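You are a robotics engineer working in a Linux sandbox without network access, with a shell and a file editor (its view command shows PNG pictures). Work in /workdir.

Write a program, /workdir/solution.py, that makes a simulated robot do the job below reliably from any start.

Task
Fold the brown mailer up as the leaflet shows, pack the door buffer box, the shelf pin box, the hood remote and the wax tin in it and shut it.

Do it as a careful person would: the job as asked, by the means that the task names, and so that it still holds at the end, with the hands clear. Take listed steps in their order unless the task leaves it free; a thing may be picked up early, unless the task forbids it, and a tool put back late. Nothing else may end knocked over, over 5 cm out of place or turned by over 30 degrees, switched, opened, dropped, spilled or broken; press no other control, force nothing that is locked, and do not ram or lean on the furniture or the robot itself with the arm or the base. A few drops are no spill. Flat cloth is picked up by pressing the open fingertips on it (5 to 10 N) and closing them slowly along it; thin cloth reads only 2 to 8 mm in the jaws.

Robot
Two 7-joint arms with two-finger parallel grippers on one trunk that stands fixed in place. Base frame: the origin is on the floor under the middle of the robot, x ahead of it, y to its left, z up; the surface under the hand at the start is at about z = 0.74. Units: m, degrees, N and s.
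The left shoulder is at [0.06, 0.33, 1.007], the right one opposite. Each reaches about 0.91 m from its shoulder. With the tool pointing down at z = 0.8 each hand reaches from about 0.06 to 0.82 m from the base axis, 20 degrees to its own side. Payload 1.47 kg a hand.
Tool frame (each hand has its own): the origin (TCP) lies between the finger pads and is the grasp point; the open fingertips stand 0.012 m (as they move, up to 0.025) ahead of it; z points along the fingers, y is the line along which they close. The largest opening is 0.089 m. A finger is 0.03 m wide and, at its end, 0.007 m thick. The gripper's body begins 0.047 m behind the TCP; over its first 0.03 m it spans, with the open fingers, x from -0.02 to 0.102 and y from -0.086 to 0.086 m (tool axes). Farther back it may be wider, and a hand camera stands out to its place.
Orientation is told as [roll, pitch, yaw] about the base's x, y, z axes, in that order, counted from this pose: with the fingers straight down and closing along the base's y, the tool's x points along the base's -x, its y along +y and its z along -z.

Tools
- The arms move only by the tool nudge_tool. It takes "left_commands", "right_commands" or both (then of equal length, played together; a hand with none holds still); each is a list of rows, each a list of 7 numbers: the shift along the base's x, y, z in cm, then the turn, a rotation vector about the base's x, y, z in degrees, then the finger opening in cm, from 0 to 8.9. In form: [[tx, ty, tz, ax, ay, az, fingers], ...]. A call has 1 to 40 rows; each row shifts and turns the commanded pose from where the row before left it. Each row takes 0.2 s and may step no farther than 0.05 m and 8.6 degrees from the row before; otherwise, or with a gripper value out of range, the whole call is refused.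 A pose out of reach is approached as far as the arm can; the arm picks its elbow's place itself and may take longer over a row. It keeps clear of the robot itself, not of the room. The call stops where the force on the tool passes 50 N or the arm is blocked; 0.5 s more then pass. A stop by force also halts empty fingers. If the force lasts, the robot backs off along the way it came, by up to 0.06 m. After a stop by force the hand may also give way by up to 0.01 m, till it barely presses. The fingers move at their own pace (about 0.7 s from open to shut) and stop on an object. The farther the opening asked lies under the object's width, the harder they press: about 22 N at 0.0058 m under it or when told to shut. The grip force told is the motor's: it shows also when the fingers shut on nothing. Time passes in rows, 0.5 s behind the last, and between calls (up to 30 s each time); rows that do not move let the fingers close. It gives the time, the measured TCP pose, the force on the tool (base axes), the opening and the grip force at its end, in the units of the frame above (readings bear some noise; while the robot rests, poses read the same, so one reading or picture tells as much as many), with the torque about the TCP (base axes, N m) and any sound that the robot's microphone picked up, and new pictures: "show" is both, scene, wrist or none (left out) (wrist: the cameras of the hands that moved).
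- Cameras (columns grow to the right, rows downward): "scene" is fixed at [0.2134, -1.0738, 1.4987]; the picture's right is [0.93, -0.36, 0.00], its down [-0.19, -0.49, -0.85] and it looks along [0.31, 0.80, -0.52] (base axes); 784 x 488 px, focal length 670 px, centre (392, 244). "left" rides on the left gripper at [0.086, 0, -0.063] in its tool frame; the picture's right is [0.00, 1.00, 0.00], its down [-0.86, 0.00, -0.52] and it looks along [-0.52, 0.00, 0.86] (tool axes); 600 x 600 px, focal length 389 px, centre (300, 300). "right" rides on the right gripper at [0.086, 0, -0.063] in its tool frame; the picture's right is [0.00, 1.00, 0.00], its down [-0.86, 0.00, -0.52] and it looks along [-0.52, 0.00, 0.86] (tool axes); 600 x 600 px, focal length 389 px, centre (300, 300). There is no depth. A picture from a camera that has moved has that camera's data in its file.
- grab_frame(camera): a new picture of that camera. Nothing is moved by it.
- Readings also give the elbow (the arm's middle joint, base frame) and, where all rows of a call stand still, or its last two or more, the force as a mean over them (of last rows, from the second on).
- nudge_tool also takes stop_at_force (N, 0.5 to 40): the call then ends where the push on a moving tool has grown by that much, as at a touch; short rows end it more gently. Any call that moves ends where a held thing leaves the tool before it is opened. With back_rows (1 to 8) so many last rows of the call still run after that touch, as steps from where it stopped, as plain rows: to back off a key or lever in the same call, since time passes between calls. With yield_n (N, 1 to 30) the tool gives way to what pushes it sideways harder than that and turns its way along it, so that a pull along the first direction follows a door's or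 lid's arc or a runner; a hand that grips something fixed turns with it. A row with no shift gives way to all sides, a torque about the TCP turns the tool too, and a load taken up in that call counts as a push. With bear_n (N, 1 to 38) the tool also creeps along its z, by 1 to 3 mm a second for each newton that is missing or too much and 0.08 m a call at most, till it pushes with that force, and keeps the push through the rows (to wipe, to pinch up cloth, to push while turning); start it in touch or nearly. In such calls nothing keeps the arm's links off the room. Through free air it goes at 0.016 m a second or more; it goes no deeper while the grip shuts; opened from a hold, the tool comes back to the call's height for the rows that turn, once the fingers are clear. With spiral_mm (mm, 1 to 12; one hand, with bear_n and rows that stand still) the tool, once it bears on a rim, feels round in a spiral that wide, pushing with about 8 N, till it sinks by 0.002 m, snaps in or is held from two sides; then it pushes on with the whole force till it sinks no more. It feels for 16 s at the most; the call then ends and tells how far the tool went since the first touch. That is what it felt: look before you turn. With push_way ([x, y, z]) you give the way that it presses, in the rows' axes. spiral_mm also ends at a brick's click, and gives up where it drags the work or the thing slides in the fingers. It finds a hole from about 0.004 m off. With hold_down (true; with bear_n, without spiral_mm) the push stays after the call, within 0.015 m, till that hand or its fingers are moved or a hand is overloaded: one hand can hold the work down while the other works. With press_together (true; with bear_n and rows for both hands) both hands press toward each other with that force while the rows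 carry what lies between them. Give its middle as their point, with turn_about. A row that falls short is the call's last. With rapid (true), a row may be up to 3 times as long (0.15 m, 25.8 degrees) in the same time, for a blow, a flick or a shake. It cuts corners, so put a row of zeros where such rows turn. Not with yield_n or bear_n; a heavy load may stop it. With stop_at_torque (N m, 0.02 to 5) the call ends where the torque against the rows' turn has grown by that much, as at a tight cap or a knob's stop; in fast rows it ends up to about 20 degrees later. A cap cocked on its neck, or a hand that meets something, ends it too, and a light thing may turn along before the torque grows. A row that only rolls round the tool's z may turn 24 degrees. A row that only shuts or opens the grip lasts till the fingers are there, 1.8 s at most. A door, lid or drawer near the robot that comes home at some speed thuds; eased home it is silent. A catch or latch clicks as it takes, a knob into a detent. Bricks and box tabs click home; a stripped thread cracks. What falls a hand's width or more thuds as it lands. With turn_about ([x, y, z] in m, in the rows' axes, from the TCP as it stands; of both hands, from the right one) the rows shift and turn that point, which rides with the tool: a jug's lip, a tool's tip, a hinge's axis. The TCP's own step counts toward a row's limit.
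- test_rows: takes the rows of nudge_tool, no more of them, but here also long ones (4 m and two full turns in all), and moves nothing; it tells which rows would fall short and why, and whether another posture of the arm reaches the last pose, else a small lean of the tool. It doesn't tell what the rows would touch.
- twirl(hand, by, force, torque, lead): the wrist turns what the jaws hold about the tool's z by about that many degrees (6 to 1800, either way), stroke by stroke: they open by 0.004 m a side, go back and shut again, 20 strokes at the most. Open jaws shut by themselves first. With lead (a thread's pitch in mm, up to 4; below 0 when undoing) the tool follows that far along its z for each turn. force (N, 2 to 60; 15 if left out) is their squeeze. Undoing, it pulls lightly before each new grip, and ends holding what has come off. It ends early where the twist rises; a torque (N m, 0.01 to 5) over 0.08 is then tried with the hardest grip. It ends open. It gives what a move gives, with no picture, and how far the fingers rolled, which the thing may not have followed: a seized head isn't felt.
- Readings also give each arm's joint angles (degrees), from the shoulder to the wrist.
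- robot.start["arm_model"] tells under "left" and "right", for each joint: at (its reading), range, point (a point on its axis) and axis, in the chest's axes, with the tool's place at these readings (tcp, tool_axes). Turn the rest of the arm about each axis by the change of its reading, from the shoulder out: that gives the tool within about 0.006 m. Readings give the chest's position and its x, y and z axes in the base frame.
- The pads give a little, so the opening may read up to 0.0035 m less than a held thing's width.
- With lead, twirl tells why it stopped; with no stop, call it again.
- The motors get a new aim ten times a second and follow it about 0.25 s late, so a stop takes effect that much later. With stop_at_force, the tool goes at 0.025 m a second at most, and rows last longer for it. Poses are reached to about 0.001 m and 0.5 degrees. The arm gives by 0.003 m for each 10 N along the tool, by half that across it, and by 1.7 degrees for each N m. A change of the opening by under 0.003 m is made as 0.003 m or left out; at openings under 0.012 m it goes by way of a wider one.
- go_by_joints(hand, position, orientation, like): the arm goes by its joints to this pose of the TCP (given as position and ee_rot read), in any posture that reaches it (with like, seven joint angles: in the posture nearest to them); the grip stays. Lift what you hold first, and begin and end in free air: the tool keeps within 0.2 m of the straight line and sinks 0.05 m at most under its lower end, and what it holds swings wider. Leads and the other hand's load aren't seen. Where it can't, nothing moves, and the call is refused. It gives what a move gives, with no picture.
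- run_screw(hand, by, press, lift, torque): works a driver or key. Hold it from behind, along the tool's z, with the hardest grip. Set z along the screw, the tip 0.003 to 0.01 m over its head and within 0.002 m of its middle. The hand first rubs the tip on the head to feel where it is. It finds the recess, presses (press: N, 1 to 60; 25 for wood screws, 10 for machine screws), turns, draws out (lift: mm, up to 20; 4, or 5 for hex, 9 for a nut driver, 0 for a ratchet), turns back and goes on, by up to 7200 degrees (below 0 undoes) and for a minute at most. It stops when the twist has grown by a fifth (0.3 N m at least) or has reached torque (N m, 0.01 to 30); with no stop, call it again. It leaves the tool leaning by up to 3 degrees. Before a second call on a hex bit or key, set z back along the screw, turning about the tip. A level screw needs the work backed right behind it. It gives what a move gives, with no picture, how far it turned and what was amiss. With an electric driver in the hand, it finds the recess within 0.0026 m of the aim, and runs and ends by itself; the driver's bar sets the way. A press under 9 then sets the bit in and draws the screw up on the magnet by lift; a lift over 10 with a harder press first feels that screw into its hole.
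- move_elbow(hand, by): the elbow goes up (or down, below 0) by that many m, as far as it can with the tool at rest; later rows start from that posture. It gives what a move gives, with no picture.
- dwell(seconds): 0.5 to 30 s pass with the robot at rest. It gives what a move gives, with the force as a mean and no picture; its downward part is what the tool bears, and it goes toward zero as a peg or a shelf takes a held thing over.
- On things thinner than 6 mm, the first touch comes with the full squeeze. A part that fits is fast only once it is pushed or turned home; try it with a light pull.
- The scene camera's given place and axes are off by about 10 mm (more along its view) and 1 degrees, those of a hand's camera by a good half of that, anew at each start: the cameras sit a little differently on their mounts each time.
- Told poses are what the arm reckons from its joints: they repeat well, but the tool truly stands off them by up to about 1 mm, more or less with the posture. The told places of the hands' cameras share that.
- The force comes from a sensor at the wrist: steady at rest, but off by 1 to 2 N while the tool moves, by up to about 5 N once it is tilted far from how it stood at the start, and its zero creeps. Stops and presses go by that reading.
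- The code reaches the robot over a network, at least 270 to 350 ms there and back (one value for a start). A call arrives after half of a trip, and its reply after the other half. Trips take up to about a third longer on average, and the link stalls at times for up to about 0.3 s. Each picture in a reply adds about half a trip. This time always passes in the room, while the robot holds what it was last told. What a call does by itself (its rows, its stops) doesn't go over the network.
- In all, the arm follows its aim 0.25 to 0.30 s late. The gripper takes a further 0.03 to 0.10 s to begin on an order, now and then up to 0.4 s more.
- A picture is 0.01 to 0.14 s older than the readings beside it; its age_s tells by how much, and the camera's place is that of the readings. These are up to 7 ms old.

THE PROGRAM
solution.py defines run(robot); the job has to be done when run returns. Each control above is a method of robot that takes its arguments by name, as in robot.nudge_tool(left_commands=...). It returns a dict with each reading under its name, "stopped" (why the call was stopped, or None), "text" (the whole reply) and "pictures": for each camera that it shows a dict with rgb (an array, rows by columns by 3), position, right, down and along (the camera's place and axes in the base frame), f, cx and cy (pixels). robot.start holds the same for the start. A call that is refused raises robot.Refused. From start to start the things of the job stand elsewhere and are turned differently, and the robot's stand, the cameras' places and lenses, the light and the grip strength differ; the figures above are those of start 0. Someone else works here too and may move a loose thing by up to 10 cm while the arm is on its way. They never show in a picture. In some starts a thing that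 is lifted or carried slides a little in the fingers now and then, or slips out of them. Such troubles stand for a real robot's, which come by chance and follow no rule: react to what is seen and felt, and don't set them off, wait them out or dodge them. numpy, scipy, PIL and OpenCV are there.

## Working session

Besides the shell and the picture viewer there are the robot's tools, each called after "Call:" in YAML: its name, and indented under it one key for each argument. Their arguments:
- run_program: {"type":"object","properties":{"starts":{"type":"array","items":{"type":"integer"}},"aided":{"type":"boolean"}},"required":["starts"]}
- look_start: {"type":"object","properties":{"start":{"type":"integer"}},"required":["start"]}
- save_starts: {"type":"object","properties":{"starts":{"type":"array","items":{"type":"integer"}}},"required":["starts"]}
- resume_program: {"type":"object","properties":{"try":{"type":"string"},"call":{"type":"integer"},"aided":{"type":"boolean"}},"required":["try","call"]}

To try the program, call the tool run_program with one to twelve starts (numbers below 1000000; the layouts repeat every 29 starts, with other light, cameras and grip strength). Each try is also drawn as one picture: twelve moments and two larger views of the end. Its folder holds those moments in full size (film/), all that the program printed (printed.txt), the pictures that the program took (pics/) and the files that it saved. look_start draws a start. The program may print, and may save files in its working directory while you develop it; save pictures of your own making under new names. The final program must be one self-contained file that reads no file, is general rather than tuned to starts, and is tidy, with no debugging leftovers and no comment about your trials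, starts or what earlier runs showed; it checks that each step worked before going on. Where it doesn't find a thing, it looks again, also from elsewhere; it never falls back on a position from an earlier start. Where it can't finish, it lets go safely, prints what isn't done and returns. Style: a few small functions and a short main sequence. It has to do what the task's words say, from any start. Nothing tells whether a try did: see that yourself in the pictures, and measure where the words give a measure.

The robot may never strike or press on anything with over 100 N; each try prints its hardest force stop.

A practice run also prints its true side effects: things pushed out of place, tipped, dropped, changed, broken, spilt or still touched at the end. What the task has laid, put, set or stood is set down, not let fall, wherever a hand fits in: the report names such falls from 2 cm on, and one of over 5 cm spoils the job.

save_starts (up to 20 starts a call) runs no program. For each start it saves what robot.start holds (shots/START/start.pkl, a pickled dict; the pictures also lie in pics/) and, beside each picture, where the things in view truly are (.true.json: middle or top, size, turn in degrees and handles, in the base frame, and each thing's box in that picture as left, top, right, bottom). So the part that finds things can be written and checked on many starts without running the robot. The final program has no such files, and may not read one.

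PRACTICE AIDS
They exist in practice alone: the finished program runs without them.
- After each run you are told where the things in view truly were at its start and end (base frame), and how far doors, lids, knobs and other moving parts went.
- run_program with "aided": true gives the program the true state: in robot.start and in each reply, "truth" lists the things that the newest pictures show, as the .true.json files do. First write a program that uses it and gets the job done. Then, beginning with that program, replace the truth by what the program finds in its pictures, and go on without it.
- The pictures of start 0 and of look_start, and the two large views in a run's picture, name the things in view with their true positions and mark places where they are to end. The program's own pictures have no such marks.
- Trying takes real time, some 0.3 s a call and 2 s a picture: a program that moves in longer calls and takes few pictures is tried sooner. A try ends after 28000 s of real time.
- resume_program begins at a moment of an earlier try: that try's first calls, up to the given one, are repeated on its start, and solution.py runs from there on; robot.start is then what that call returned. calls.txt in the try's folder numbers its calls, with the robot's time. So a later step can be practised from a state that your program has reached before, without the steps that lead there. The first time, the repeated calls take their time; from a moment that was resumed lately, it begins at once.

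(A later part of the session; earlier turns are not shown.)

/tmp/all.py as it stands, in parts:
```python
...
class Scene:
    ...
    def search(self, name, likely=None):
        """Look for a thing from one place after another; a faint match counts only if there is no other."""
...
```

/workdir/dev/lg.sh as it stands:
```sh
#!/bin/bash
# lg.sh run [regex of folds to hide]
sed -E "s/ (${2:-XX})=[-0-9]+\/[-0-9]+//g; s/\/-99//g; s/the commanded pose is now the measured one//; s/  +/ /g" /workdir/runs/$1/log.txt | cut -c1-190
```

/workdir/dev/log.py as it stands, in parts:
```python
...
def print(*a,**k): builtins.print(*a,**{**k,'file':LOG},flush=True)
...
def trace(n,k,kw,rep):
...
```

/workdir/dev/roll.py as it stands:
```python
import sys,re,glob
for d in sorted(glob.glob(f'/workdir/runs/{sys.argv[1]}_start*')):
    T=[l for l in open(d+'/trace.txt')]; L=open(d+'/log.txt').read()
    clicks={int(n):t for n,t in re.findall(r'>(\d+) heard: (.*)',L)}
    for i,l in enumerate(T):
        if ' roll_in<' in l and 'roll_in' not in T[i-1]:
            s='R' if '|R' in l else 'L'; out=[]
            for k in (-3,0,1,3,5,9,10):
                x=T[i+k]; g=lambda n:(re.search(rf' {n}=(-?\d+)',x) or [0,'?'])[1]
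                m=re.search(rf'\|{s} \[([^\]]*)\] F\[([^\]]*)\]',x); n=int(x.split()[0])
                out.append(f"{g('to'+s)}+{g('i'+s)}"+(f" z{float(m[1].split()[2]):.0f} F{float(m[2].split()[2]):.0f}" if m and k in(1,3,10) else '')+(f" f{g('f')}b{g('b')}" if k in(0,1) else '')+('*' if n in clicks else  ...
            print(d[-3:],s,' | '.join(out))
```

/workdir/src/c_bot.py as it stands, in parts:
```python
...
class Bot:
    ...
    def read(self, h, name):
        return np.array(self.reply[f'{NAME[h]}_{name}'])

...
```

```bash
cd /workdir; python3 dev/roll.py 090 | grep " R " | cut -c1-150; dev/lg.sh 090_start642 'feR|beR|feL|beL' | sed -n '/fold_side -1/,/fold_side 1/p'; dev/lg.sh 090_start663 'feR|beR|feL|beL' | tail -8
```

```text
642 R 83+23 | 98+61 f90b87 | 70+110 z17 F5 f91b85 | 70+110 z16 F21 | 69+110 | 53+65 | 45+74 z66 F30
642 R 47+64 | 71+88 f91b86 | 69+111 z13 F1 f91b85 | 70+111 z13 F16 | 65+95 | 53+66 | 45+74 z66 F32
642 R 46+66 | 71+89 f91b86 | 69+111 z13 F0 f91b87 | 69+111 z13 F17 | 69+91 | 52+66 | 46+73 z66 F32
642 R 46+66 | 70+88 f91b87 | 70+110 z14 F1 f91b87 | 70+110 z14 F18 | 64+95 | 53+66 | 46+74 z66 F30
642 R 46+? | 70+88 f90b90 | 70+110 z17 F0 f90b90 | 70+110 z17 F18 | 72+106 | 81+98* | 89+92 z66 F37
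644 R 99+23 | 98+57 f89b89 | 71+109 z15 F4 f91b90 | 75+106 z15 F24 | 77+102 | 80+99 | 94+86 z65 F40*
647 R 98+22 | 98+57 f90b87 | 71+109 z16 F4 f91b87 | 72+108 z15 F20 | 75+104 | 80+100 | 92+88 z66 F32*
648 R 99+22 | 98+55 f89b89 | 71+109 z16 F4 f89b90 | 72+108 z16 F23 | 76+103 | 80+99 | 94+86 z65 F36*
650 R 86+22 | 98+61 f86b87 | 71+110 z16 F8 f87b88 | 80+100 z14 F19* | 80+99 | 80+99 | 94+86 z65 F31
651 R 99+23 | 98+56 f88b89 | 71+109 z16 F4 f88b89 | 72+108 z16 F21 | 76+104 | 78+101 | 94+87 z64 F33*
652 R 95+22 | 98+58 f90b88 | 70+110 z15 F6 f91b88 | 70+110 z14 F22 | 79+100 | 80+99* | 94+86 z65 F34
654 R 99+23 | 98+59 f90b88 | 74+99 z15 F4 f91b88 | 70+110 z14 F20 | 80+99 | 80+99* | 94+86 z65 F34
655 R 97+22 | 98+59 f87b87 | 71+109 z15 F6 f90b87 | 72+108 z15 F26 | 75+104 | 81+99* | 94+86 z65 F39
656 R 97+22 | 98+61 f88b87 | 72+109 z16 F5 f91b87 | 73+107 z15 F26 | 76+103 | 78+101 | 94+86 z65 F35*
661 R 90+22 | 98+59 f89b89 | 71+109 z16 F3 f91b89 | 81+100 z15 F18* | 81+98 | 81+98 | 92+88 z65 F28
663 R 91+22 | 98+60 f89b87 | 70+110 z16 F4 f91b88 | 70+110 z16 F20 | 73+106 | 78+102 | 92+88 z65 F30*
== 206 fold_side -1 t=506
 walls 84/84 84/85 [0.1 3.9]
 walls 91/92 88/85 [0.3 3.7]
 walls 90/92 88/85 [0.3 3.7]
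 walls 88/89 86/85 [0.1 3.5]
 SHORT 258 right [ 1.6 -0.4 5.3] [ 0.1 -0.1 0.4] [0.1 0. 0.5] [ 15. 24. 20. 121. -13. 37. -136.]
 SHORT 259 right [-1.2 -0.4 -5.4] [0. 0. 0.] [0. 0. 0.3] [ 12. 12. 24. 117. -6. 52. -141.]
 roll_in False
 roll_in False
 roll_in False
 roll_in False
#321 F(482.0,48.0,-0.1) 0.91 err[-0. 0. -0.1] f=67/70 b=67/67 l=1 oR=51/51 toR=51/46 iR=62/65
== 321 fold_side -1 t=773
 walls 86/86 81/82 [ 1.1 -0.3]
 walls 88/89 89/90 [ 0.9 -0.6]
 SHORT 346 right [1.8 2.4 5.6] [ 0.1 -0.3 -0. ] [ 0. -0.1 0.6] [ 18. 23. 17. 121. -11. 37. -138.]
 >350 heard: click, click
 roll_in True
#361 F(484.3,50.7,-0.2) 0.95 err[ 0.3 0.7 -0.2] f=91/90 b=90/89 l=-1 oR=90/90 toR=91/89 iR=90
== 361 fold_side 1 t=872
== 469 fold_wing 1 t=1223
#485 F(485.8,48.5,-1.1) 0.97 err[0.8 0.5 0.1] f=90 b=89/89 l=3/1 wiL=82/86 oL=90/90 toL=96/92 iL=91/87 wiR=88/86 oR=90/90 toR=97/94 iR=89
== 485 crease_tuck t=1276
#501 F(486.9,49.6,-0.5) 0.97 err[ 0.9 -0.4 0. ] f=90 b=89/89 l=2/1 t=47/49 wiL=81/86 oL=90/90 toL=96/92 iL=90 wiR=88/86 oR=90/90 toR=98/94 iR=89/86
== 501 shut_lid t=1322
 >510 stopped in row 25 (left hand): the held thing left the tool; 
#520 F(487.5,50.3,-0.4) 0.98 err[ 0.5 0.3 -0.1] f=90 b=91/91 l=84 t=90 wiL=81/89 oL=90/90 toL=97/92 iL=90/87 wiR=88/89 oR=90/90 toR=98/94 iR=88/86
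#523 F(487.0,50.3,-0.2) 0.00 err[0. 0.3 0.1] f=90 b=91/91 l=88/91 t=90 wiL=90/89 oL=90/90 toL=97/92 iL=90/87 wiR=90/89 oR=90/90 toR=98/94 iR=88/86
```

```bash
cd /workdir; python3 - <<'EOF'
import glob,re
for d in sorted(glob.glob('runs/08[14]_start*')+glob.glob('runs/090_start*')):
    L=open(d+'/log.txt').read().split('\n'); T={int(l.split()[0]):l for l in open(d+'/trace.txt')}
    o=[]
    for l in L:
        if 'fold_side 1' in l: break
        if 'fold_side -1' in l: o.append('||')
        m=re.match(r' *walls (-?\d+)/(\d+) (-?\d+)/(\d+)',l)
        if m: o.append(f'{m[1]},{m[3]}')
        if 'roll_in' in l: o.append(l.split()[1][0])
    tr=[re.search(r' f=(\d+)',l)[1]+','+re.search(r' b=(\d+)',l)[1] for n,l in T.items() if ' iron_top' in l and '|R' in l and ' f=' in l and ' b=' in l and 'iron' not in T.get(n-1,'')]
    print(d[-3:],' '.join(o[:16]),' true:',*tr[:2])
EOF
```

```text
599 || 85,80 91,86 89,85 88,66 91,89 89,87 T  true: 89,88
600 || 85,82 92,88 90,87 88,86 F || 87,82 87,48 83,40 87,16 87,0 || 91,81 87,48 90,41  true: 89,87
601 || 86,81 91,87 90,86 89,85 92,89 90,87 88,86 T  true: 88,86
602 || 85,83 91,89 89,88 T  true: 89,88
603 || 85,84 87,89 87,89 T  true: 88,89
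604 || 81,80 90,86 90,86 88,85 F || 82,79 89,86 89,86 88,86 T  true: 89,85
605 || 85,85 91,88 89,88 88,87 T  true: 89,87
606 || 81,85 90,89 89,89 T  true: 90,89
607 || 86,81 90,87 89,87 F || 87,82 91,87 90,87 88,85 T  true: 89,87
608 || 86,83 90,88 88,87 T  true: 89,88
609 || 86,80 92,88 90,87 88,85 T  true: 88,85
610 || 86,82 91,88 90,88 88,87 T  true: 88,87
611 || 86,81 90,86 89,86 89,86 T  true: 89,86
612 || 89,84 92,89 89,88 T  true: 89,88
613 || 86,84 91,89 90,89 88,86 F F F F || 85,84 91,90 90,89 86,86 T  true: 88,85
614 || 87,82 89,89 88,89 T  true: 88,89
616 || 85,84 91,89 90,89 87,86 T  true: 87,86
617 || 87,82 90,87 89,87 F F F F || 87,62 87,-0 87,0 87,-0 87,0 || 87,72  true: 90,87
619 || 83,82 90,88 89,88 88,87 T  true: 88,88
620 || 87,82 91,89 90,88 88,87 T  true: 88,87
622   true:
624 || 87,82 91,89 90,88 88,87 T  true: 89,87
626 || 88,81 90,89 89,88 87,87 T  true: 88,87
627 || 86,83 93,89 89,87 88,86 T  true: 88,87
642 || 84,84 91,88 90,88 88,86 F F F F || 86,81 88,89 T  true: 89,87
644 || 89,82 90,88 89,87 T  true: 89,88
647 || 83,83 91,87 88,87 T  true: 90,86
648 || 86,83 88,89 T  true: 88,89
650 || 85,85 87,90 87,90 86,88 T  true: 87,88
651 || 85,81 87,89 86,88 T  true: 88,89
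652 || 84,80 89,89 87,86 T  true: 89,87
654 || 86,81 90,89 87,87 T  true: 90,88
655 || 89,82 91,90 89,89 88,88 T  true: 88,87
656 || 87,82 91,89 89,88 88,87 T  true: 88,87
661 || 82,84 90,89 87,87 T  true: 88,88
663 || 85,84 91,89 88,86 T  true: 89,87
```

```bash
cd /workdir; python3 - <<'EOF'
import glob,re,collections
c=collections.Counter(); n=0
for d in sorted(glob.glob('runs/07[3-9]_start*')+glob.glob('runs/08[14]_start*')+glob.glob('runs/090_start*')):
    try: L=open(d+'/log.txt').read(); T={l.split()[0]:l for l in open(d+'/trace.txt')}
    except: continue
    n+=1
    for k,row in re.findall(r'>(\d+) stopped in row (\d+).*left the tool',L):
        c[T[k].split()[2]]+=1
        if 'set_in' not in T[k] and 'put_aside' not in T[k]: print(d[-12:],k,row,T[k].split()[2])
print(n,c)
EOF
grep -h "SHORT" runs/090_start*/log.txt | cut -c1-150 | head -20
```

```text
073_start588 283 8 roll_in<fold_side
073_start591 106 6 pry<lift_back
073_start591 285 8 roll_in<fold_side
076_start580 218 21 roll_in<fold_side
076_start583 271 16 roll_in<fold_side
076_start591 273 23 roll_in<fold_side
078_start582 29 6 roll_in<fold_side
084_start617 380 18 draw_ears<stand_walls_up
090_start650 506 5 fold_wing
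090_start663 510 25 shut_lid
65 Counter({'travel<set_in': 9, 'roll_in<fold_side': 6, 'pry<lift_back': 1, 'draw_ears<stand_walls_up': 1, 'fold_wing': 1, 'shut_lid': 1})
  SHORT 258 right [ 1.6 -0.4  5.3] [ 0.1 -0.1  0.4] [0.1 0.  0.5] [  15.   24.   20.  121.  -13.   37. -136.]
  SHORT 259 right [-1.2 -0.4 -5.4] [0. 0. 0.] [0.  0.  0.3] [  12.   12.   24.  117.   -6.   52. -141.]
  SHORT 346 right [1.8 2.4 5.6] [ 0.1 -0.3 -0. ] [ 0.  -0.1  0.6] [  18.   23.   17.  121.  -11.   37. -138.]
  SHORT 397 left [ 2.4 -3.2  4.8] [-0.1 -0.4 -0. ] [-0.2  0.1 -0.3] [ 149.  -28. -125.  130.  -38.   39. -129.]
  SHORT 398 left [-2.3  3.8 -5.2] [0.2 0.6 0. ] [-0.2 -0.3 -0.4] [ 129.  -13. -103.  127.  -16.   52. -144.]
  SHORT 206 right [-14.  -43.6  80.2] [-5.9 -0.1 -0.2] [ 1.1 -0.4  0.2] [   3.   -2.    2.  136.    0.   45. -176.]
  SHORT 301 left [-0.1 -3.9  5.6] [-0.2 -0.3 -0. ] [0.2 0.2 0.4] [  13.   24.   21.  120.  -14.   37. -136.]
  SHORT 302 left [-0.7  3.9 -5.9] [-0.2  0.4 -0. ] [0.3 0.5 0.6] [   9.   13.   25.  116.   -6.   52. -141.]
  SHORT 253 left [-0.5 -2.2  5. ] [-0.  -0.4 -0.2] [ 0.1  0.1 -0.2] [ -10.   29.   38.  120.  -28.   40. -134.]
  SHORT 254 left [-0.2  3.1 -5.9] [0.1 0.5 0.1] [ 0.2  0.2 -0.2] [ -17.   16.   47.  116.  -15.   54. -143.]
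  SHORT 273 left [ 1.2 -2.6  5.5] [-0.1 -0.4  0. ] [ 0.1 -0.1 -0.2] [  20.   36.   17.  100.  -14.   45. -138.]
  SHORT 274 left [ 0.1  3.7 -6.2] [ 0.1  0.5 -0.1] [ 0.2  0.4 -0.4] [  18.   27.   20.   96.  -11.   59. -140.]
  SHORT 265 left [ 1.7 -4.2  4.7] [-0.1 -0.6 -0.1] [ 0.3 -0.5  0. ] [  16.   30.   19.  111.  -14.   40. -138.]
  SHORT 266 left [ 0.2  4.1 -5.3] [-0.3  0.4 -0. ] [ 0.  -0.2 -0.3] [  12.   19.   23.  108.   -9.   54. -142.]
  SHORT 248 right [ 4.2 -0.3  4.1] [-0.2 -0.7  0.2] [ 0.5 -0.1  0. ] [ -32.   35.   60.  126.  -46.   44. -118.]
  SHORT 251 right [-2.1 -0.6 -5.3] [ 0.3  0.3 -0.4] [ 0.6 -0.3  0.1] [ -41.   28.   72.  126.  -36.   50. -124.]
  SHORT 300 left [-0.2 -3.5  5.4] [-0.1 -0.3 -0.1] [-0.6  0.   0.7] [  -6.   28.   38.  122.  -27.   39. -131.]
  SHORT 301 left [-0.7  4.5 -5.1] [0.  0.4 0.1] [-0.3  0.4  0.5] [ -14.   14.   47.  118.  -13.   53. -141.]
  SHORT 348 left [ 2.2 -2.5  4.9] [-0.2 -0.4  0. ] [0.7 0.3 0.1] [ 135.  -45. -109.  127.  -57.   52. -118.]
  SHORT 349 left [-1.   4.2 -5.5] [0.1 0.4 0. ] [ 0.5  0.6 -0.2] [ 123.  -39.  -90.  124.  -45.   64. -126.]
```

```bash
cd /workdir; ls; wc -l src/*.py
```

```text
dev
pics
runs
shots
solution.py
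src
start0
  225 src/a_geo.py
  319 src/b_see.py
  161 src/c_bot.py
  134 src/d_scene.py
  252 src/e_things.py
  334 src/f_fold.py
  274 src/g_pack.py
 1699 total
```

```bash
cd /workdir; cat src/f_fold.py
```

```text
# ---------------------------------------------------------------- folding the walls

def against(frame, point, side, axes):
    """Shut fingertips beside a point in the card, just touching it from that side."""
    return frame.pose(point + side * (1.5 + 15 * abs(axes[:, 0] @ side) + 7 * abs(axes[:, 1] @ side)), axes)


def come_down(bot, h, pose, height=110):
    """Go over the pose with the fingertips at this height, and down to it."""
    bot.move(h, pose.at_height(height + 25), pose)


def pin_down(bot, h, pose, force=24):
    come_down(bot, h, pose.shifted(15 * UP))
    bot.hold(h, pose, force)


def on_flap(frame, h):
    return frame.pose((0, h * 203, 6), attitude(h * 90, 12, h * 90), 76)


def front_pose(frame, angle, gap=0):
    """The flank of the shut fingers lifts the front wall by its edge, then their tips push on its face."""
    lean = ramp(angle, [20, 120], [5, 14])
    axes = leaning(-90, [-lean, -ramp(angle, [40, 120], [0, 12])])
    crease, along, below = vec(-59 - gap, -48, 1.5), vec(-cos(angle), 0, sin(angle)), vec(-sin(angle), 0, -cos(angle))
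    if angle >= 90 - lean:
        return against(frame, crease + ramp(angle, [78, 130], [49, 46]) * along, below, axes)
    edge = crease + 62 * along + 1.5 * below + (ramp(angle, [0, 4, 20, 45], [0, 1, 1, 0]), 0, 0)
    return frame.pose(edge + axes[:, 2] * ramp(angle, [0, 45], [11, 14]) - 7 * vec(cos(lean), 0, sin(lean)), axes)


def fold_front(bot, scene):
    frame, start = scene.frame, max(scene.folds['front'] - 9, 0)
    park(bot, frame, {LEFT: 0, RIGHT: -90}, width=0)
    pin_down(bot, LEFT, frame.pose((28, -22, 3), attitude(0, 40, 80)), 34)
    first = front_pose(frame, start, 10)
    bot.move(RIGHT, first.shifted(frame.axes @ (0, -80, 0)).at_height(110), first.at_height(90), first)
    bot.move(RIGHT, *[front_pose(frame, a) for a in span(start, 143, 3)], step=4)
    bot.move(RIGHT, *[front_pose(frame, a, 5) for a in span(135, 70, 10)])
    bot.shift(RIGHT, frame.axes @ (-20, -60, 60))
    bot.let_up([LEFT], 60)
    scene.check(any_angle('front', 68))


def pry(bot, frame, h, edge, crease, normal, axes, force, last):
    """Lift a flat panel by the friction of one pad on its cut edge. Tells whether it came along."""
    def pad(angle, bite, low):
        return frame.pose(crease + rot(axis, angle) @ (edge - crease - bite * normal) + low * UP, axes, 60, normal)

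    def push(angle):
        return rot(axis, -angle) @ frame.axes.T @ (bot.force(h) - idle)

    axis = np.cross(edge - crease, UP)
    come_down(bot, h, pad(0, -7, 25), 100)
    idle = bot.force(h)
    low, bite = max(bot.touch(h, pad(0, -7, 0)) - 2, -4.5), 2
    bot.move(h, pad(0, -7, low))
    for _ in range(6):
        low -= push(0)[2] < 2.5
        bot.move(h, pad(0, bite, low), step=1.5)
        missing = force - push(0) @ (normal - 0.6 * UP)
        if missing < 1:
            break
        bite += np.clip(0.8 * missing, 2, 5)
    for angle in range(7, last + 1, 7):
        bite += 0.7 * (angle < 30)
        bot.move(h, *[pad(a, bite, ramp(a, [0, 20], [low, 0.5]))
                      for a in span(angle - 7, angle, 200 / np.linalg.norm(axis))[1:]])
        felt = push(angle) @ normal
        if felt < 1.5:
            break
        bite += np.clip(0.7 * (force - felt), -2, 3)
    bot.move(h, pad(angle - 4, -10, 0), step=6)
    return felt >= 1.5


def back_pose(frame, angle, gap=None):
    """One open finger behind the right wing leads the lid and the back wall over."""
    axes = leaning(-90, [ramp(angle, [15, 35], [8, 0]), -ramp(angle, [60, 130], [20, 8])])
    gap = -ramp(angle, [8, 12, 30, 45], [0, 3, 3, 0]) if gap is None else gap
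    u, z, _ = 167 * level(angle) - ramp(angle, [8, 25], [17, 22]) * level(max(angle, 90))
    return frame.pose((59 + u + gap, -120, 1.5 + z), axes, 76, (1, 0, 0))


def lift_back(bot, scene):
    """Pry the lid off the table by its wing, and push it up as far as the holding hand allows."""
    frame, start = scene.frame, scene.folds['back'] - 2
    park(bot, frame, {LEFT: 90, RIGHT: -108}, width=56)
    pin_down(bot, LEFT, frame.pose((-8, 50, 6), attitude(90, 12, 90), 56))
    if start > 4 or pry(bot, frame, RIGHT, vec(221, -117, 0), vec(59, -117, 0), level(-18),
                        leaning(-108, 6 * level(-18) + 18 * level(-108)), 6, 49):
        start = start if start > 4 else 8
        bot.move(RIGHT, *[back_pose(frame, a, 10) for a in span(start + 27, start, 14)])
        bot.move(RIGHT, back_pose(frame, start, -2), step=6)
        bot.move(RIGHT, *[back_pose(frame, a) for a in span(start + 2, 82, 2)])
        bot.move(RIGHT, *[back_pose(frame, a) for a in span(75, 30, 8)], step=25)
    bot.shift(RIGHT, frame.axes @ (5, -30, 70))
    bot.let_up([LEFT], 60)
    lying = [{**each, 'floor': 0} for each in any_angle('back', 33)]
    tipped_onto_lid = [{'back': angle, 'floor': angle} for angle in (10, 16, 22)]
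    scene.check(lying + tipped_onto_lid, [{'lid': 1}])


def fold_back(bot, scene):
    frame, start = scene.frame, scene.folds['back']
    park(bot, frame, {LEFT: 90, RIGHT: -90}, width=76)
    pin_down(bot, LEFT, on_flap(frame, LEFT))
    first = back_pose(frame, start - 3, 8)
    bot.move(RIGHT, first.shifted(frame.axes @ (0, -60, 70)), first.shifted(50 * UP), first)
    bot.move(RIGHT, *[back_pose(frame, a) for a in span(start, 149, 5)])
    bot.move(RIGHT, *[back_pose(frame, a) for a in span(140, 60, 8)], step=25)
    bot.shift(RIGHT, frame.axes @ (0, -100, 0))
    bot.let_up([LEFT], 60)
    scene.check(any_angle('back', 69), [{'floor': 0}])


def back_ear_pose(frame, s, wall, angle, gap=0):
    """The hand lies low beside the ear, under the wing, and stands up as it comes in."""
    angles, tilt = [20, 45, 70, 90, 115, 140, 165], rot((0, 1, 0), 90 - wall)
    axes = attitude(s * ramp(angle, angles, [0, 30, 60, 85, 90, 90, 90]),
                    ramp(angle, angles, [45, 42, 36, 24, 16, 16, 22]),
                    s * ramp(angle, angles, [90, 112, 120, 125, 150, 180, 180]))
    behind = level(s * angle)
    point = tilt @ (40 * level(s * (angle + 90)) + ramp(angle, [-15, 20, 70], [32, 22, 14]) * UP)
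    return against(frame, point + (59, s * 95, 1.5) + gap * behind, tilt @ behind, axes)


def front_ear_pose(frame, s, wall, angle, gap=0):
    """The upright hand turns with the ear, whose wall first stands up under the push and then leans back."""
    wall = ramp(angle, [0, 25, 70, 100], [wall, 88, 88, 62])
    point = rot((0, 1, 0), wall - 90) @ (ramp(angle, [40, 80, 125, 150], [38, 34, 34, 38]) * level(s * (90 - angle))
                                         + ramp(angle, [80, 100], [56, 18]) * UP)
    u, v, _ = point + (-59, s * 95, 0) + (16.5 + gap) * level(s * (180 - angle))
    return frame.pose((u, v, 25), attitude(-s * angle))


def fold_ears(bot, scene, s):
    frame, folds = scene.frame, scene.folds
    park(bot, frame, {s: 0, -s: -s * 90}, width=0)
    pin_down(bot, -s, on_flap(frame, -s))
    if folds['back ear', s] < 65:
        pose, start = partial(back_ear_pose, frame, s, folds['back']), folds['back ear', s] - 15
        outside = pose(start, 8).shifted(frame.axes @ (10, s * 70, 60))
        bot.move(s, outside.at_height(110), outside, pose(start, 8))
        bot.move(s, *map(pose, [*span(start, 162, 5), *span(150, 70, 8)]))
        bot.shift(s, frame.axes @ (0, s * 40, 60))
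    if folds['front ear', s] < 65:
        pose, start = partial(front_ear_pose, frame, s, folds['front']), folds['front ear', s]
        bot.move(s, bot.aim[s].at_height(110), pose(start, 14).at_height(110), pose(start, 14))
        bot.move(s, *map(pose, [*span(start, 162, 5), *span(150, 70, 8)]))
        bot.shift(s, frame.axes @ (0, s * 20, 90))
    bot.let_up([-s], 60)
    scene.check(any_angle('front', folds['front']), any_angle('back', folds['back']),
                any_angle(('back ear', s), 82), any_angle(('front ear', s), 82))
    if np.linalg.norm(scene.frame.origin - frame.origin) > 10:  # it slid, and a half-folded ear hardly shows
        scene.folds.update({(ear, s): min(scene.folds[ear, s], 20) for ear in ('back ear', 'front ear')})


# ---------------------------------------------------------------- rolling the side walls in

def flap_point(outer, top, inner, along):
    """How far out from the side's crease, and how high, a point on the inner wall's back lies."""
    return (63.1 * level(outer) + 6.7 * level(top) + along * level(inner) + 1.5 * level(inner - 90))[:2] + (0, 1.5)


def shut_at(frame, s, out, z):
    """Shut fingertips with their inner face this far out from the side's crease."""
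    return frame.pose((-8, s * (105.3 + out), z), attitude(180))


def astride(frame, s, out, z, width, lean=0):
    """Open fingers astride the side wall, the inner one this far out from its crease."""
    return frame.pose((-8, s * (98.3 + out), z), attitude(180, lean, s * 90), width, (0, -s, 0))


def raising_pose(frame, s, angle, shut, gap=0):
    """The outer finger's pad, or the shut fingers, wedge the flap up by its end and then push on its back."""
    outer = ramp(angle, [22, 67, 94, 136], [0, 14, 45, 92])
    out, z = flap_point(outer, outer + ramp(angle, [22, 67], [0, 10]), angle, 60.4) - 16.4 * level(max(angle, 77))[:2]
    out += gap + 7 * shut - ramp(angle, [20, 28, 70, 100], [5, 8, 8, 0])
    return frame.pose((-5, s * (98.3 + out), z), attitude(180, 13, s * 90),
                      0 if shut else ramp(angle, [40, 80], [60, 26]), (0, s, 0))


def push_ears_in(bot, frame, s):
    """A rising side flap jams under the ears of upright walls if they stick out."""
    come_down(bot, s, shut_at(frame, s, 40, 28), 100)
    bot.move(s, shut_at(frame, s, -12, 28), shut_at(frame, s, 40, 28), step=12)


def raise_flap(bot, frame, s, angle):
    """Pry a side flap off the table, unless it is off, and push it over. Tells whether it came along."""
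    out, up = level(s * 90), angle > 45
    if angle < 15 and not pry(bot, frame, s, 228.5 * out, 165.5 * out, out, attitude(180, 6, s * 90), 7.5, 63):
        return False
    start = min(angle, 85) if up else 20
    first = raising_pose(frame, s, start, up, 28 if up else 17)
    bot.move(s, first.at_height(bot.aim[s].at[2] - TABLE), first)
    bot.move(s, *[raising_pose(frame, s, a, up) for a in span(start, 136, 4)], step=8)
    back_over = [astride(frame, s, out, 122, bot.aim[s].width) for out in (20, 105)]
    bot.move(s, *back_over, shut_at(frame, s, 90, 79), step=20)
    return True


def rolling_pose(frame, s, angle):
    out, z = flap_point(90, ramp(angle, [185, 215], [155, 180]), angle, ramp(angle, [185, 215, 245], [37, 44, 55]))
    return astride(frame, s, out, z, 2 - out, ramp(angle, [185, 215], [13, 0]))


def drawing_pose(frame, h, depth, wall, press):
    """Open fingertips on the bevels of two ears, this far from their walls, which stand at this angle."""
    u, z, _ = rot(UP, wall) @ (73.9 - 0.53 * depth, depth, 0)
    tips = (0, h * ramp(wall, [60, 90], [100, 92]), z + 1.5)
    return pressed(h, frame.pose(tips, attitude(h * 90), min(104 + 2 * u, OPEN)), press)


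def draw_ears(bot, frame, h, *stations):
    """Bear on two ears and close the fingers. The grip is quicker than the arm, so it is told a row late."""
    top = drawing_pose(frame, h, *stations[0][:2], 0)
    way = [drawing_pose(frame, h, *each) for a, b in zip(stations, stations[1:])
           for each in np.linspace(a, b, int(np.abs(np.subtract(a, b)).sum() / 2))]
    bot.move(h, bot.aim[h].shifted(25 * UP), top.shifted(20 * UP))
    bot.touch(h, top)
    bot.move(h, way[0], *[pose.opened(before.width) for before, pose in zip(way, way[1:])], way[-1])


def see_walls(bot, h, mailer):
    """The mailer as the hand that holds its ears sees it, and the angles of its front and back walls."""
    views = [bot.view(h)]
    for name in ('front', 'back'):
        mailer = choose_folds(views, mailer, any_angle(name, 87, 80))
    mailer, _ = fit_mailer(views, mailer, ['front', 'back'])
    return mailer, mailer.folds['front'], mailer.folds['back']


def stand_walls_up(bot, scene, h):
    """Draw the front and back walls in by their ears, shifting toward one that lags, and ease off one that
    leans in: a side wall only rolls in between upright ones. Tells whether they are seen to be held so."""
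    draw_ears(bot, scene.frame, h, (44, 54, 2), (44, 84, 3))
    (mailer, _, _), shift = see_walls(bot, h, scene.mailer), -0.5
    for _ in range(4):
        draw_ears(bot, Frame(*mailer.frame.world((shift, 0, 0))[:2], mailer.frame.yaw), h,
                  (33, 66, 3), (38, 88, 4.5), (43, 92, 4.5))
        for _ in range(3):
            mailer, front, back = see_walls(bot, h, mailer)
            if min(front, back) < 84:
                break
            if max(front, back) < 89:
                return True
            ahead, behind = np.maximum(vec(front, back) - 87, 0) * 0.9
            eased = bot.aim[h].shifted(mailer.frame.axes @ ((behind - ahead) / 2, 0, (ahead + behind) / 2.4))
            bot.move(h, eased.opened(eased.width + max(ahead + behind, 3)), step=1.5)
        shift += np.clip((front - back) / 4, -2, 2)
    return False


def iron_top(bot, frame, s):
    """Push the flap upright, crease its top over the ears and open the fingers astride it.
    Tells whether the top came down flat."""
    bot.move(s, shut_at(frame, s, 90, 79))
    bot.move(s, *[shut_at(frame, s, *at) for at in ((-2, 79), (-8, 75), (-14, 70), (-16, 66))], step=5)
    bot.move(s, pressed(s, shut_at(frame, s, -19, 66), 11), step=3)
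    flat = 60 < frame.local(bot.tip(s))[2] < 67.5
    bot.move(s, shut_at(frame, s, -15, 65), step=6)
    if flat:
        bot.move(s, astride(frame, s, -30, 70, 70), astride(frame, s, -30, 69, 70, 13), step=6, turn=4)
    return flat


def catch_flap(bot, frame, s):
    """Stand a flap that has been rolled before up again, between the open fingers."""
    above, *way = [frame.pose((-8, s * (98.3 + out), z), attitude(180, 20, s * 90), 80, (0, s, 0))
                   for out, z in ((65, 110), (65, 40), (30, 50), (2, 54))]
    bot.move(s, above)
    return bot.move(s, *way, step=8)


def roll_in(bot, frame, s):
    """Lead the inner wall down, squeeze it to the outer one, draw its tabs into their slots and press them home.
    Tells whether they clicked."""
    clicks = bot.clicks
    bot.move(s, *[rolling_pose(frame, s, a) for a in span(185, 245, 6)], step=6, turn=4)
    bot.move(s, *[astride(frame, s, out, 14.5, width) for out, width in ((-18, 20), (-12, 14), (-3, 0))], step=3)
    thickness, squeezing = bot.grip(s, 0), bot.aim[s]
    if thickness < 11:
        bot.move(s, pressed(s, squeezing, 10), step=2)
        bot.move(s, pressed(s, squeezing, 3), step=3)
    bot.grip(s, thickness + 35)
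    bot.shift(s, 112 * UP)
    if thickness < 11:
        bot.grip(s, 0)
        bot.move(s, shut_at(frame, s, -10, 80))
        bot.move(s, shut_at(frame, s, -10, 67), step=4)
        bot.move(s, pressed(s, shut_at(frame, s, -10, 66), 20), step=4)
        bot.move(s, pressed(s, bot.aim[s], np.clip((38 - bot.force(s)[2]) / 1.4, 0, 9)), step=4)
        bot.let_up([s], 60)
    return bot.clicks > clicks


def flap_angle(scene, s):
    return sum(scene.folds[name, s] for name in ('outer', 'top', 'inner'))


def roll_till_it_clicks(bot, frame, s):
    return roll_in(bot, frame, s) or any(catch_flap(bot, frame, s) and roll_in(bot, frame, s) for _ in range(3))


def fold_side(bot, scene, s):
    """The other hand holds the floor and then the other ears; or, once it is there, the other side wall."""
    def shaped(outer, top, inner):
        return {**{name: folds[name] for name in ('front', 'back')},
                ('outer', s): outer, ('top', s): top, ('inner', s): inner}

    frame, folds, second = scene.frame, scene.folds, flap_angle(scene, -s) > 250
    rolled_before, sprung = folds['inner', s] > 45, shaped(48, 45, 61)
    home = {**shaped(90, 90, 90), 'front': 90, 'back': 90, ('front ear', s): 89, ('back ear', s): 89}
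    choices = [sprung, home] if rolled_before else [
        shaped(*each) for each in ((45, 10, 22), (50, 35, 22), (15, 5, 30), (0, 0, 22), (0, 0, 0))]
    park(bot, frame, {s: 180, -s: -s * 90}, width=30)
    pin_down(bot, -s, frame.pose((-6, -s * 95, 66), attitude(-s * 90)) if second
             else frame.pose((0, -s * 35, 6), attitude(-s * 90, 24, -s * 90), 30))
    if folds['front'] > 75 and folds['outer', s] < 22:
        push_ears_in(bot, frame, s)
    if folds['outer', s] > 30 or raise_flap(bot, frame, s, flap_angle(scene, s)):
        if not second:
            bot.let_up([-s], 90)
        if (second or stand_walls_up(bot, scene, -s)) and (catch_flap if rolled_before else iron_top)(bot, frame, s):
            choices = [home] if roll_till_it_clicks(bot, frame, s) else [sprung, home]
    bot.let_up([s], 60)
    bot.let_up([-s], 50)
    scene.check(choices)
```

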